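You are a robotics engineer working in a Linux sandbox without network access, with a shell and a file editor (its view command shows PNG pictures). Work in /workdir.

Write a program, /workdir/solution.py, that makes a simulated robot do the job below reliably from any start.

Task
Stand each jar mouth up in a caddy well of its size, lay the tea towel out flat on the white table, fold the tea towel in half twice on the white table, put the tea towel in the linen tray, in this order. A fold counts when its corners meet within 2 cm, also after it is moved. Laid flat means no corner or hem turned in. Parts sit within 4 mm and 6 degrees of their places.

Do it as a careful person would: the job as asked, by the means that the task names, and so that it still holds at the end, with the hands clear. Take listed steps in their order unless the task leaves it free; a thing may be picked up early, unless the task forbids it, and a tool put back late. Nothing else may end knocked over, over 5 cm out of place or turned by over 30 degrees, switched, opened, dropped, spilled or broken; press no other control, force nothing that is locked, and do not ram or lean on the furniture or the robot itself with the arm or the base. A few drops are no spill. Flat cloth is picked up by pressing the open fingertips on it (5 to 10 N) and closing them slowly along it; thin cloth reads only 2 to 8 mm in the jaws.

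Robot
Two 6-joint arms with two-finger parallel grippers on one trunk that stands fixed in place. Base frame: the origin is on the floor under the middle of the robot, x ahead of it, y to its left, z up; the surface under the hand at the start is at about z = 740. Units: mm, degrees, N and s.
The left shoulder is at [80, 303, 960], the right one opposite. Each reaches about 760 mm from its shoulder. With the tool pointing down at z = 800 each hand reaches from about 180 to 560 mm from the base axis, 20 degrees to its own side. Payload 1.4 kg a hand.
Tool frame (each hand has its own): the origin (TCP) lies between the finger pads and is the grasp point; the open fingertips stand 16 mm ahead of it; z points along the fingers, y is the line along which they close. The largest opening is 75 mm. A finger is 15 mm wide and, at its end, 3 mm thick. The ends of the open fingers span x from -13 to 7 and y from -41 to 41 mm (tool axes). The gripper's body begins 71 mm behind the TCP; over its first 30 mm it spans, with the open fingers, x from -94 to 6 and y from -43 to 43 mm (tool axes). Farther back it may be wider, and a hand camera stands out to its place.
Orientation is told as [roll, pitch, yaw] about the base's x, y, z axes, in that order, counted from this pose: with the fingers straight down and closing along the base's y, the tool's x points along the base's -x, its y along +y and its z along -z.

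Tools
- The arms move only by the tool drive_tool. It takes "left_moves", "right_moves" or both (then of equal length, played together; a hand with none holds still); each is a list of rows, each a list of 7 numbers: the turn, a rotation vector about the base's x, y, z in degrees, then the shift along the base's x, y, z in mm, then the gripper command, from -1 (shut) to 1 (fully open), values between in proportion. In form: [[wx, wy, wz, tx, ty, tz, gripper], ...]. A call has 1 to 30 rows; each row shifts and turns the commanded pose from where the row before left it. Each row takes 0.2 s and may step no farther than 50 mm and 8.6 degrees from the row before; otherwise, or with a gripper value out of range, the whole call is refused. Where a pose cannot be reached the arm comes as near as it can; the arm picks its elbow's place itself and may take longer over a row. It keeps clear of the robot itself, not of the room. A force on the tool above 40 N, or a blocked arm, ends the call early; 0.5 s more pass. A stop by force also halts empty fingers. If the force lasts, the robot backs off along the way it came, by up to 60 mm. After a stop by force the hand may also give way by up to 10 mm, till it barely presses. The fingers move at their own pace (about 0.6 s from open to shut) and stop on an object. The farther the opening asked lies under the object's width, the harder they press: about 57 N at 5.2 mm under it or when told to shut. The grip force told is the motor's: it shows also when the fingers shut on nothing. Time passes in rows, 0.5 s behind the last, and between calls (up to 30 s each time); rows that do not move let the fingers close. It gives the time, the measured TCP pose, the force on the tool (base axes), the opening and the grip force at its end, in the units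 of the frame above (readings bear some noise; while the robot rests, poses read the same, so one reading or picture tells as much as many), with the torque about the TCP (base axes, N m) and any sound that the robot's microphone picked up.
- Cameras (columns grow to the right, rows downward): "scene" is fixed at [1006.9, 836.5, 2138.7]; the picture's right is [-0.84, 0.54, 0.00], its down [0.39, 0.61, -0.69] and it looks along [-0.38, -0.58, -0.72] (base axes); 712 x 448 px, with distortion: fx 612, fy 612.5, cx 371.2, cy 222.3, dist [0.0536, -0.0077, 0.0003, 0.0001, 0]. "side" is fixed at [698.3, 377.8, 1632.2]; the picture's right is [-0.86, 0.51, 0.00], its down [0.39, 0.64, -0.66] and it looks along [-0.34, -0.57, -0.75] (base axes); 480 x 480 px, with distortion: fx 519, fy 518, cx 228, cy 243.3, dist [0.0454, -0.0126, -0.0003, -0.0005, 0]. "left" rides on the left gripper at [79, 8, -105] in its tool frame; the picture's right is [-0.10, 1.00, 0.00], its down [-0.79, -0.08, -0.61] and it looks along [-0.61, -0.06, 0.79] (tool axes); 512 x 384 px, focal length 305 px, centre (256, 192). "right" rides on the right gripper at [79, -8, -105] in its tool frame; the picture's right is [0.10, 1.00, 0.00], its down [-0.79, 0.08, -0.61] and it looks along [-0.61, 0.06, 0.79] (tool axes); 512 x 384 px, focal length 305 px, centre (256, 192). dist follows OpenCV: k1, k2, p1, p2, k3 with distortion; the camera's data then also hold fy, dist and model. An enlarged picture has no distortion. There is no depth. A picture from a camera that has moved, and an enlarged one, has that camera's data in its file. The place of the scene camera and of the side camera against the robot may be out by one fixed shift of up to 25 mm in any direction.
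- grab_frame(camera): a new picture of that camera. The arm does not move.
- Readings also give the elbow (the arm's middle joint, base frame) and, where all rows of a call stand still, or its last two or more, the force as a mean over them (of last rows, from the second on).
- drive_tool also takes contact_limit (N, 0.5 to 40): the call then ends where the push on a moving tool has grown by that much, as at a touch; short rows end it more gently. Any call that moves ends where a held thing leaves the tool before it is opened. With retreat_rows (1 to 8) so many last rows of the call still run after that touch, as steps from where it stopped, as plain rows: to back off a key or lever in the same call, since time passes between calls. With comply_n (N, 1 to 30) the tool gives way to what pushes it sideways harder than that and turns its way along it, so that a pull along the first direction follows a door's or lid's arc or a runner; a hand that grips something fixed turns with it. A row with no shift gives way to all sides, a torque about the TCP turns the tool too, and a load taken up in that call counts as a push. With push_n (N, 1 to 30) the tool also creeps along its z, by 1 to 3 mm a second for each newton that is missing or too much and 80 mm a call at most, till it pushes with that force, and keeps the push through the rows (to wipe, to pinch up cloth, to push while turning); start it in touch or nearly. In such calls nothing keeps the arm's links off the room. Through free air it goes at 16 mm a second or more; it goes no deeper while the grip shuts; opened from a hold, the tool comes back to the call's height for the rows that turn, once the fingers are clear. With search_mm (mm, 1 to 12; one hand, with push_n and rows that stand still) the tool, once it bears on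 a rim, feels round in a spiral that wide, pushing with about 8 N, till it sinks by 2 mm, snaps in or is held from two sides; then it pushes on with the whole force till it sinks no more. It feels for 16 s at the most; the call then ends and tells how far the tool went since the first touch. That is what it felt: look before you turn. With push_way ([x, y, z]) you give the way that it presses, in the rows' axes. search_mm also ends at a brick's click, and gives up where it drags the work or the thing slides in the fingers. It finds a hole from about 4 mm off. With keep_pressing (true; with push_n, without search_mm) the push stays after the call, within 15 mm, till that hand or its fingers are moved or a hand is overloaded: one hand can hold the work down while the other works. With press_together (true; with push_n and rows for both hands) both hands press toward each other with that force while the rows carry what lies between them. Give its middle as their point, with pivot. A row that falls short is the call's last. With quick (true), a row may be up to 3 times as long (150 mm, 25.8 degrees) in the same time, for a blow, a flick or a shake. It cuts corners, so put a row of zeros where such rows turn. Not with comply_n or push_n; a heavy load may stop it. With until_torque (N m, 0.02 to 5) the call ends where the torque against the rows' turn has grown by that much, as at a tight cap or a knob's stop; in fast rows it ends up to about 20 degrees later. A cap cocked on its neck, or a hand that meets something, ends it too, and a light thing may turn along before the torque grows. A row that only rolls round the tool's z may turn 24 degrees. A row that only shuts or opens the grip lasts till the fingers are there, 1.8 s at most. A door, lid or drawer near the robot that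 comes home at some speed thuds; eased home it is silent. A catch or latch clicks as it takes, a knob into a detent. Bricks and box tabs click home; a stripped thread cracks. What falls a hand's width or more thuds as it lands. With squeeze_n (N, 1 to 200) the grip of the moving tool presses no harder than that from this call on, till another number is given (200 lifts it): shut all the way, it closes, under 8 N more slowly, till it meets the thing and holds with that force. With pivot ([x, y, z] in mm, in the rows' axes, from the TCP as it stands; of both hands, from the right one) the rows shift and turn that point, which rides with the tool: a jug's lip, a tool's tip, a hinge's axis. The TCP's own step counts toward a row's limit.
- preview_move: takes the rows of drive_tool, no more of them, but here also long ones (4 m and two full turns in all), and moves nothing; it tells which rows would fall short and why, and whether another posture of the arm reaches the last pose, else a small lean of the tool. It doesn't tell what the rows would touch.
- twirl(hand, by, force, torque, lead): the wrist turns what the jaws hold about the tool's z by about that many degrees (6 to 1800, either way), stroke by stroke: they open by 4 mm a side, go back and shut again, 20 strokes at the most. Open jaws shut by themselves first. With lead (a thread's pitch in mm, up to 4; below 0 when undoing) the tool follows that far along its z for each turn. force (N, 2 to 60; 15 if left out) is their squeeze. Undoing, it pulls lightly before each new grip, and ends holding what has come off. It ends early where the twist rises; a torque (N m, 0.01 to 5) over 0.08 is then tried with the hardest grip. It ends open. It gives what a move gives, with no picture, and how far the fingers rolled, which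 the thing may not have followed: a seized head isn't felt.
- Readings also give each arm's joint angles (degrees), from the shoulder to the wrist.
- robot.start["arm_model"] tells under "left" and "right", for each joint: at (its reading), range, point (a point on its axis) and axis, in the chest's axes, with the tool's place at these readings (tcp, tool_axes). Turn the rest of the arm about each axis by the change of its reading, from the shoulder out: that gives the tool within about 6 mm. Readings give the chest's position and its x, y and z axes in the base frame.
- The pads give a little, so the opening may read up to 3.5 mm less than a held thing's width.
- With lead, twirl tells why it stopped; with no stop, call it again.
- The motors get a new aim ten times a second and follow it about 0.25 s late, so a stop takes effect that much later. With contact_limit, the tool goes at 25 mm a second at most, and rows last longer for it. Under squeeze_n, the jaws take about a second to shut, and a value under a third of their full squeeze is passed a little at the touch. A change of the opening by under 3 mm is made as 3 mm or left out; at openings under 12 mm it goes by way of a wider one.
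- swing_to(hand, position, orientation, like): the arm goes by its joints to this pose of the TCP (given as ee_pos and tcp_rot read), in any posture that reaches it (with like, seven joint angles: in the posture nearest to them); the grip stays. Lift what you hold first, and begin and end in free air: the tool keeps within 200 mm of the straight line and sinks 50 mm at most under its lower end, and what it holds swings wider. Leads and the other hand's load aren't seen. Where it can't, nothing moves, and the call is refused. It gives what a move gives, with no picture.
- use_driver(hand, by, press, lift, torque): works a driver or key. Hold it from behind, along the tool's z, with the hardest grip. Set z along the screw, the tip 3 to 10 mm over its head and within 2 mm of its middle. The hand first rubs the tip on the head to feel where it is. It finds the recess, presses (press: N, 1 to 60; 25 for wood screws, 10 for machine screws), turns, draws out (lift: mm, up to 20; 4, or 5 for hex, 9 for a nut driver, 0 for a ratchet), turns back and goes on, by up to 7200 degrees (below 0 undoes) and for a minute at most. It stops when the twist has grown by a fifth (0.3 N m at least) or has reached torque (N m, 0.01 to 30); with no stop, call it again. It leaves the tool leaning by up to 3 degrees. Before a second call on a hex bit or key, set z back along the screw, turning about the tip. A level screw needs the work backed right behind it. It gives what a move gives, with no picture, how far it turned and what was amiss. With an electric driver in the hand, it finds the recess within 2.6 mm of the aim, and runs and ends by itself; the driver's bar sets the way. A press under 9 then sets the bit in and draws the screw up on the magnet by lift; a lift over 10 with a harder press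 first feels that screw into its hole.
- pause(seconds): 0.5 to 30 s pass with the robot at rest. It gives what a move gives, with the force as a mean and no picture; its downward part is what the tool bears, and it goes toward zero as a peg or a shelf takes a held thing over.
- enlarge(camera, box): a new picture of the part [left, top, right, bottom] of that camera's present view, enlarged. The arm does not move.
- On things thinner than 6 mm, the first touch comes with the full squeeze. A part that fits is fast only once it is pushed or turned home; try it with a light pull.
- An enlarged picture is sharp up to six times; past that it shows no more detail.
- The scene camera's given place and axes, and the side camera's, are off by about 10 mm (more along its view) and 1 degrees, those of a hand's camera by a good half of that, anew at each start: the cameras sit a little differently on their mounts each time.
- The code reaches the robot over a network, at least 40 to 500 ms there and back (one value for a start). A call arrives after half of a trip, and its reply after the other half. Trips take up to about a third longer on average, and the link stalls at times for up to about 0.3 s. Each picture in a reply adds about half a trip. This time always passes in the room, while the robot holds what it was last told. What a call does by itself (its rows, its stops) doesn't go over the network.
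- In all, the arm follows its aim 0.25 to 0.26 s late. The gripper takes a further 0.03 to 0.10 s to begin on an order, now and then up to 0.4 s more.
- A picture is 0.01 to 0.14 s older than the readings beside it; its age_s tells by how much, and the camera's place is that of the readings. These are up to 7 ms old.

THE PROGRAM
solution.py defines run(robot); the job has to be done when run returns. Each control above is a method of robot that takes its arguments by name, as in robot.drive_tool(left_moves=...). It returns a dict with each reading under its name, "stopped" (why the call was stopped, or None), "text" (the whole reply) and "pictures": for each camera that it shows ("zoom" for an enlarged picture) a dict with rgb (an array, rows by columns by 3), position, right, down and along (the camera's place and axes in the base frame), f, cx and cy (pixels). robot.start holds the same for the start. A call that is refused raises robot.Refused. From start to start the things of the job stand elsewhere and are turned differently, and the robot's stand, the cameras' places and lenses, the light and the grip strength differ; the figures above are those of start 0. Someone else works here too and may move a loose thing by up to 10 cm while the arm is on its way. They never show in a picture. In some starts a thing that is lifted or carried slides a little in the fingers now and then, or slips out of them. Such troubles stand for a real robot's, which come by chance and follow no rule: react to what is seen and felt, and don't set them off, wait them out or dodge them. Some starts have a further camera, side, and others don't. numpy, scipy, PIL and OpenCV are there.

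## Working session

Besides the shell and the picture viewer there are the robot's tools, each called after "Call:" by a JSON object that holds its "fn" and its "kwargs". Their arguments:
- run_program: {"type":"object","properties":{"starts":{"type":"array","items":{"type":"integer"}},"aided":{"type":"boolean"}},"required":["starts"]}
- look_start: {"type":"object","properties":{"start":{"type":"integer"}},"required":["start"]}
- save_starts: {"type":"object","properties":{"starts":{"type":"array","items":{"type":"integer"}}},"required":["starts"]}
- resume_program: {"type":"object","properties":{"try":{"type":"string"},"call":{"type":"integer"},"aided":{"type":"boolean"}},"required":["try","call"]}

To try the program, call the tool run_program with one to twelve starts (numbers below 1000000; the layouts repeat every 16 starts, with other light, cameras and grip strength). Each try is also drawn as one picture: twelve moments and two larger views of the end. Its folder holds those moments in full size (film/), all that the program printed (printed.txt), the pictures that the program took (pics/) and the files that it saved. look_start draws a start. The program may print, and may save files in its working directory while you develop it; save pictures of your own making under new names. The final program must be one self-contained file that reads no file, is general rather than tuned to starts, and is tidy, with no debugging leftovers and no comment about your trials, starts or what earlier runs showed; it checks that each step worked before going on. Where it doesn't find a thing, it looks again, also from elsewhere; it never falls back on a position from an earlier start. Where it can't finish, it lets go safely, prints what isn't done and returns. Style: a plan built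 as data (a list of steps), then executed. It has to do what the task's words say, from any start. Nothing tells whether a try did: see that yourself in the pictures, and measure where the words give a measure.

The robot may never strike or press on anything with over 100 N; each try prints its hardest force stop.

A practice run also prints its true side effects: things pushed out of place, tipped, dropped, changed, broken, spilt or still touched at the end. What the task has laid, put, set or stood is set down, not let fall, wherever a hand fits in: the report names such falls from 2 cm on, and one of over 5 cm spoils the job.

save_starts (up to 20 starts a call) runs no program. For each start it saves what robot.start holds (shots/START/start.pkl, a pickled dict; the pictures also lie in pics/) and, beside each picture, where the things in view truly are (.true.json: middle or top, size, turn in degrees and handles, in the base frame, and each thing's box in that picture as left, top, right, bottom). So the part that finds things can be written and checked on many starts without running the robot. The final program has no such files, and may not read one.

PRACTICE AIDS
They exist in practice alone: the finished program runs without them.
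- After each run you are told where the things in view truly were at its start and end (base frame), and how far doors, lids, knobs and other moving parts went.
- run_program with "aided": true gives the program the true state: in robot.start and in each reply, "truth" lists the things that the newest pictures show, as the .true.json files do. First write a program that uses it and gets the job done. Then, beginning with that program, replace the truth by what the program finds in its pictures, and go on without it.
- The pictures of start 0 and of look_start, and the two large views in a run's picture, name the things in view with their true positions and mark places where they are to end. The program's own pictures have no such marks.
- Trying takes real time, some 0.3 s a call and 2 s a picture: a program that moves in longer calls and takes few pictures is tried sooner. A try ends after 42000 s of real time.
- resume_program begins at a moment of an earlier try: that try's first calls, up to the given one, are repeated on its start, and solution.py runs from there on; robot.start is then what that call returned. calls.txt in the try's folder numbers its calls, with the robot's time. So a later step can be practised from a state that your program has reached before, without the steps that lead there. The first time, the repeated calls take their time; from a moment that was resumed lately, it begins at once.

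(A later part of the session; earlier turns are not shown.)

View /workdir/view/a.png

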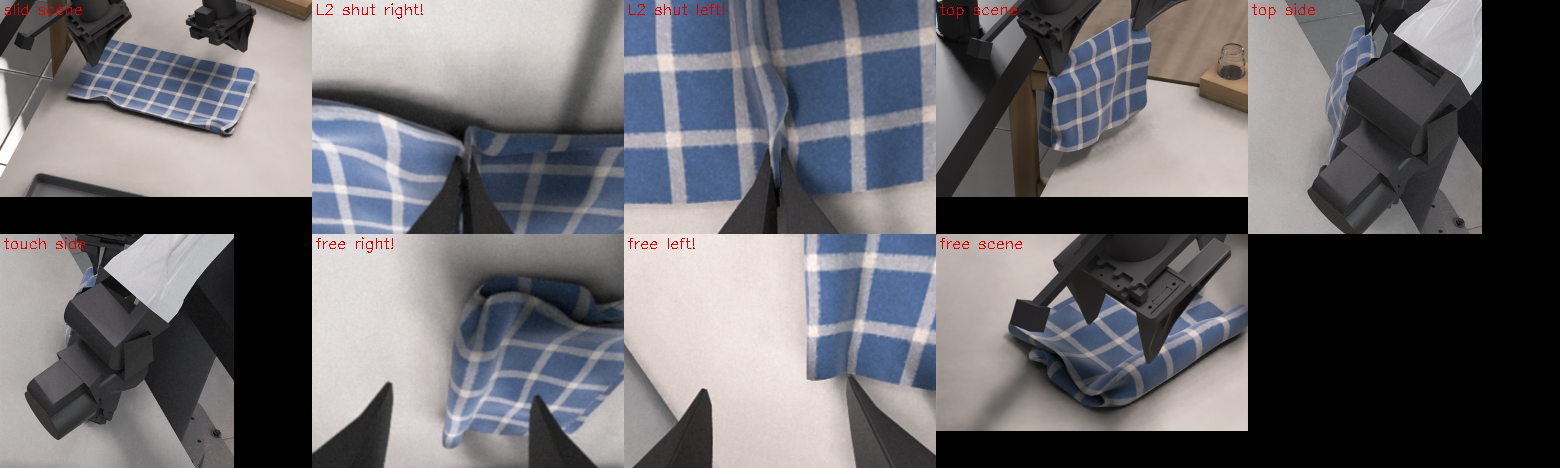

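```bash
cd /workdir && ls -la src dev | head -120 && wc -l src/*
```

```text
dev:
total 1160
drwxr-xr-x 3 agent agent   4096 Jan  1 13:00 .
drwxr-xr-x 9 agent agent   4096 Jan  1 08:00 ..
drwxr-xr-x 2 agent agent   4096 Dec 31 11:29 __pycache__
-rwxr-xr-x 1 agent agent    138 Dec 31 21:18 c.sh
-rw-r--r-- 1 agent agent    578 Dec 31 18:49 ed.py
-rw-r--r-- 1 agent agent   4067 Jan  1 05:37 fake.py
-rw-r--r-- 1 agent agent   2273 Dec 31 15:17 harness.py
-rw-r--r-- 1 agent agent   1616 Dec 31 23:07 jr.py
-rw-r--r-- 1 agent agent   1913 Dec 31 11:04 kin.py
-rw-r--r-- 1 agent agent   4040 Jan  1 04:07 kit.py
-rw-r--r-- 1 agent agent   6532 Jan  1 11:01 kit2.py
-rw-r--r-- 1 agent agent   1661 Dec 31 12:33 lg.py
-rw-r--r-- 1 agent agent    520 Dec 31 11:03 mont.py
-rwxr-xr-x 1 agent agent    257 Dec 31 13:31 o.sh
-rw-r--r-- 1 agent agent    491 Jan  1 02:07 pick.py
-rw-r--r-- 1 agent agent    554 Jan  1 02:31 pics.py
-rw-r--r-- 1 agent agent 720617 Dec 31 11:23 pnp.pkl
-rwxr-xr-x 1 agent agent    139 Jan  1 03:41 r.sh
-rw-r--r-- 1 agent agent    278 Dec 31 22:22 replay.py
-rw-r--r-- 1 agent agent    402 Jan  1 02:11 rows.py
-rwxr-xr-x 1 agent agent    481 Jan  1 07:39 s.sh
-rw-r--r-- 1 agent agent    511 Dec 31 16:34 seq.py
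-rwxr-xr-x 1 agent agent    541 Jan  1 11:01 smoke.sh
-rw-r--r-- 1 agent agent 138832 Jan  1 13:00 sol.py
-rw-r--r-- 1 agent agent    829 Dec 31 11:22 t1.py
-rw-r--r-- 1 agent agent   1486 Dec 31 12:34 t10.py
-rw-r--r-- 1 agent agent    940 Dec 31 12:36 t11.py
-rw-r--r-- 1 agent agent   1362 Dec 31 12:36 t12.py
-rw-r--r-- 1 agent agent   1775 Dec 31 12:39 t13.py
-rw-r--r-- 1 agent agent   1766 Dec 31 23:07 t14.py
-rw-r--r-- 1 agent agent    968 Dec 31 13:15 t15.py
-rw-r--r-- 1 agent agent    422 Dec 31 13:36 t16.py
-rw-r--r-- 1 agent agent   1695 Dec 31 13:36 t17.py
-rw-r--r-- 1 agent agent   1591 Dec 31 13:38 t18.py
-rw-r--r-- 1 agent agent   2015 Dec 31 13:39 t19.py
-rw-r--r-- 1 agent agent   3402 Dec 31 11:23 t2.py
-rw-r--r-- 1 agent agent    600 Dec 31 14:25 t20.py
-rw-r--r-- 1 agent agent    678 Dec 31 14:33 t21.py
-rw-r--r-- 1 agent agent   1795 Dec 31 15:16 t22.py
-rw-r--r-- 1 agent agent    781 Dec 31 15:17 t23.py
-rw-r--r-- 1 agent agent    838 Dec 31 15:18 t24.py
-rw-r--r-- 1 agent agent    377 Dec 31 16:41 t25.py
-rw-r--r-- 1 agent agent    819 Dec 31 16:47 t26.py
-rw-r--r-- 1 agent agent   1048 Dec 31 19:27 t27.py
-rw-r--r-- 1 agent agent    367 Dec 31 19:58 t28.py
-rw-r--r-- 1 agent agent    681 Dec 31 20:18 t29.py
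-rw-r--r-- 1 agent agent   2410 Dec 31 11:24 t3.py
-rw-r--r-- 1 agent agent   1105 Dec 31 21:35 t30.py
-rw-r--r-- 1 agent agent   1070 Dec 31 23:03 t31.py
-rw-r--r-- 1 agent agent   1657 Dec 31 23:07 t32.py
-rw-r--r-- 1 agent agent   1149 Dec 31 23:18 t33.py
-rw-r--r-- 1 agent agent   2748 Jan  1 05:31 t34.py
-rw-r--r-- 1 agent agent    644 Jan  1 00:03 t35.py
-rw-r--r-- 1 agent agent    648 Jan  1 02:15 t36.py
-rw-r--r-- 1 agent agent   1847 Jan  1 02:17 t37.py
-rw-r--r-- 1 agent agent   1086 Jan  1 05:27 t38.py
-rw-r--r-- 1 agent agent    700 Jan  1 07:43 t39.py
-rw-r--r-- 1 agent agent   2307 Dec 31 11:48 t3b.py
-rw-r--r-- 1 agent agent    715 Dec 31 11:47 t4.py
-rw-r--r-- 1 agent agent    872 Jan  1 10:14 t40.py
-rw-r--r-- 1 agent agent    938 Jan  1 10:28 t41.py
-rw-r--r-- 1 agent agent   1362 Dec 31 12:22 t5.py
-rw-r--r-- 1 agent agent    654 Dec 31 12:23 t6.py
-rw-r--r-- 1 agent agent    748 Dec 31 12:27 t7.py
-rw-r--r-- 1 agent agent    658 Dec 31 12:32 t8.py
-rw-r--r-- 1 agent agent   1201 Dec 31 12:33 t9.py
-rw-r--r-- 1 agent agent    920 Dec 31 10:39 truth.py
-rw-r--r-- 1 agent agent   4672 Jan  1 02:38 tw.py
-rw-r--r-- 1 agent agent   2545 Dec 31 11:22 vis0.py
-rw-r--r-- 1 agent agent   1178 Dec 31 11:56 x_calib.py
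-rw-r--r-- 1 agent agent   2360 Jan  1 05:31 x_full.py
-rw-r--r-- 1 agent agent    193 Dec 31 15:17 x_jars.py
-rw-r--r-- 1 agent agent    626 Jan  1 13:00 x_r.py
-rw-r--r-- 1 agent agent   1762 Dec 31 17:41 x_r1.py
-rw-r--r-- 1 agent agent   1850 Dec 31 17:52 x_r2.py
-rw-r--r-- 1 agent agent    644 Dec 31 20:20 x_r3.py
-rw-r--r-- 1 agent agent   2533 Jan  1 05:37 x_smoke.py
-rw-r--r-- 1 agent agent    798 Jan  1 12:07 x_smoke2.py
-rw-r--r-- 1 agent agent    980 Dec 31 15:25 x_towel.py
-rw-r--r-- 1 agent agent   3808 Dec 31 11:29 xbot.py

src:
total 172
drwxr-xr-x 2 agent agent  4096 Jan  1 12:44 .
drwxr-xr-x 9 agent agent  4096 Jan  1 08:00 ..
-rw-r--r-- 1 agent agent  2941 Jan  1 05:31 00_head.py
-rw-r--r-- 1 agent agent  9455 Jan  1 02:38 10_arm.py
-rw-r--r-- 1 agent agent  6983 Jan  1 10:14 20_rig.py
-rw-r--r-- 1 agent agent  7223 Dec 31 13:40 30_view.py
-rw-r--r-- 1 agent agent 12065 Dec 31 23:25 35_calib.py
-rw-r--r-- 1 agent agent  7827 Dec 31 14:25 40_find.py
-rw-r--r-- 1 agent agent  7302 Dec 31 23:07 42_jars_see.py
-rw-r--r-- 1 agent agent  6044 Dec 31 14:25 43_close.py
-rw-r--r-- 1 agent agent  3737 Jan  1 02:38 45_room.py
-rw-r--r-- 1 agent agent  8552 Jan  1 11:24 50_station.py
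-rw-r--r-- 1 agent agent  8052 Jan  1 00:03 55_survey.py
-rw-r--r-- 1 agent agent  5618 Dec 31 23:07 60_jar_plan.py
-rw-r--r-- 1 agent agent 13309 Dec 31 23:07 62_jar_move.py
-rw-r--r-- 1 agent agent  9505 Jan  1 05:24 70_towel_see.py
-rw-r--r-- 1 agent agent 12458 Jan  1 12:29 72_towel_haul.py
-rw-r--r-- 1 agent agent 16187 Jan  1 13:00 74_towel_steps.py
-rw-r--r-- 1 agent agent  1574 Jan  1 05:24 80_plan.py
   106 src/00_head.py
   195 src/10_arm.py
   143 src/20_rig.py
   144 src/30_view.py
   250 src/35_calib.py
   148 src/40_find.py
   145 src/42_jars_see.py
    99 src/43_close.py
    80 src/45_room.py
   160 src/50_station.py
   173 src/55_survey.py
   119 src/60_jar_plan.py
   252 src/62_jar_move.py
   183 src/70_towel_see.py
   254 src/72_towel_haul.py
   286 src/74_towel_steps.py
    41 src/80_plan.py
  2778 total
```

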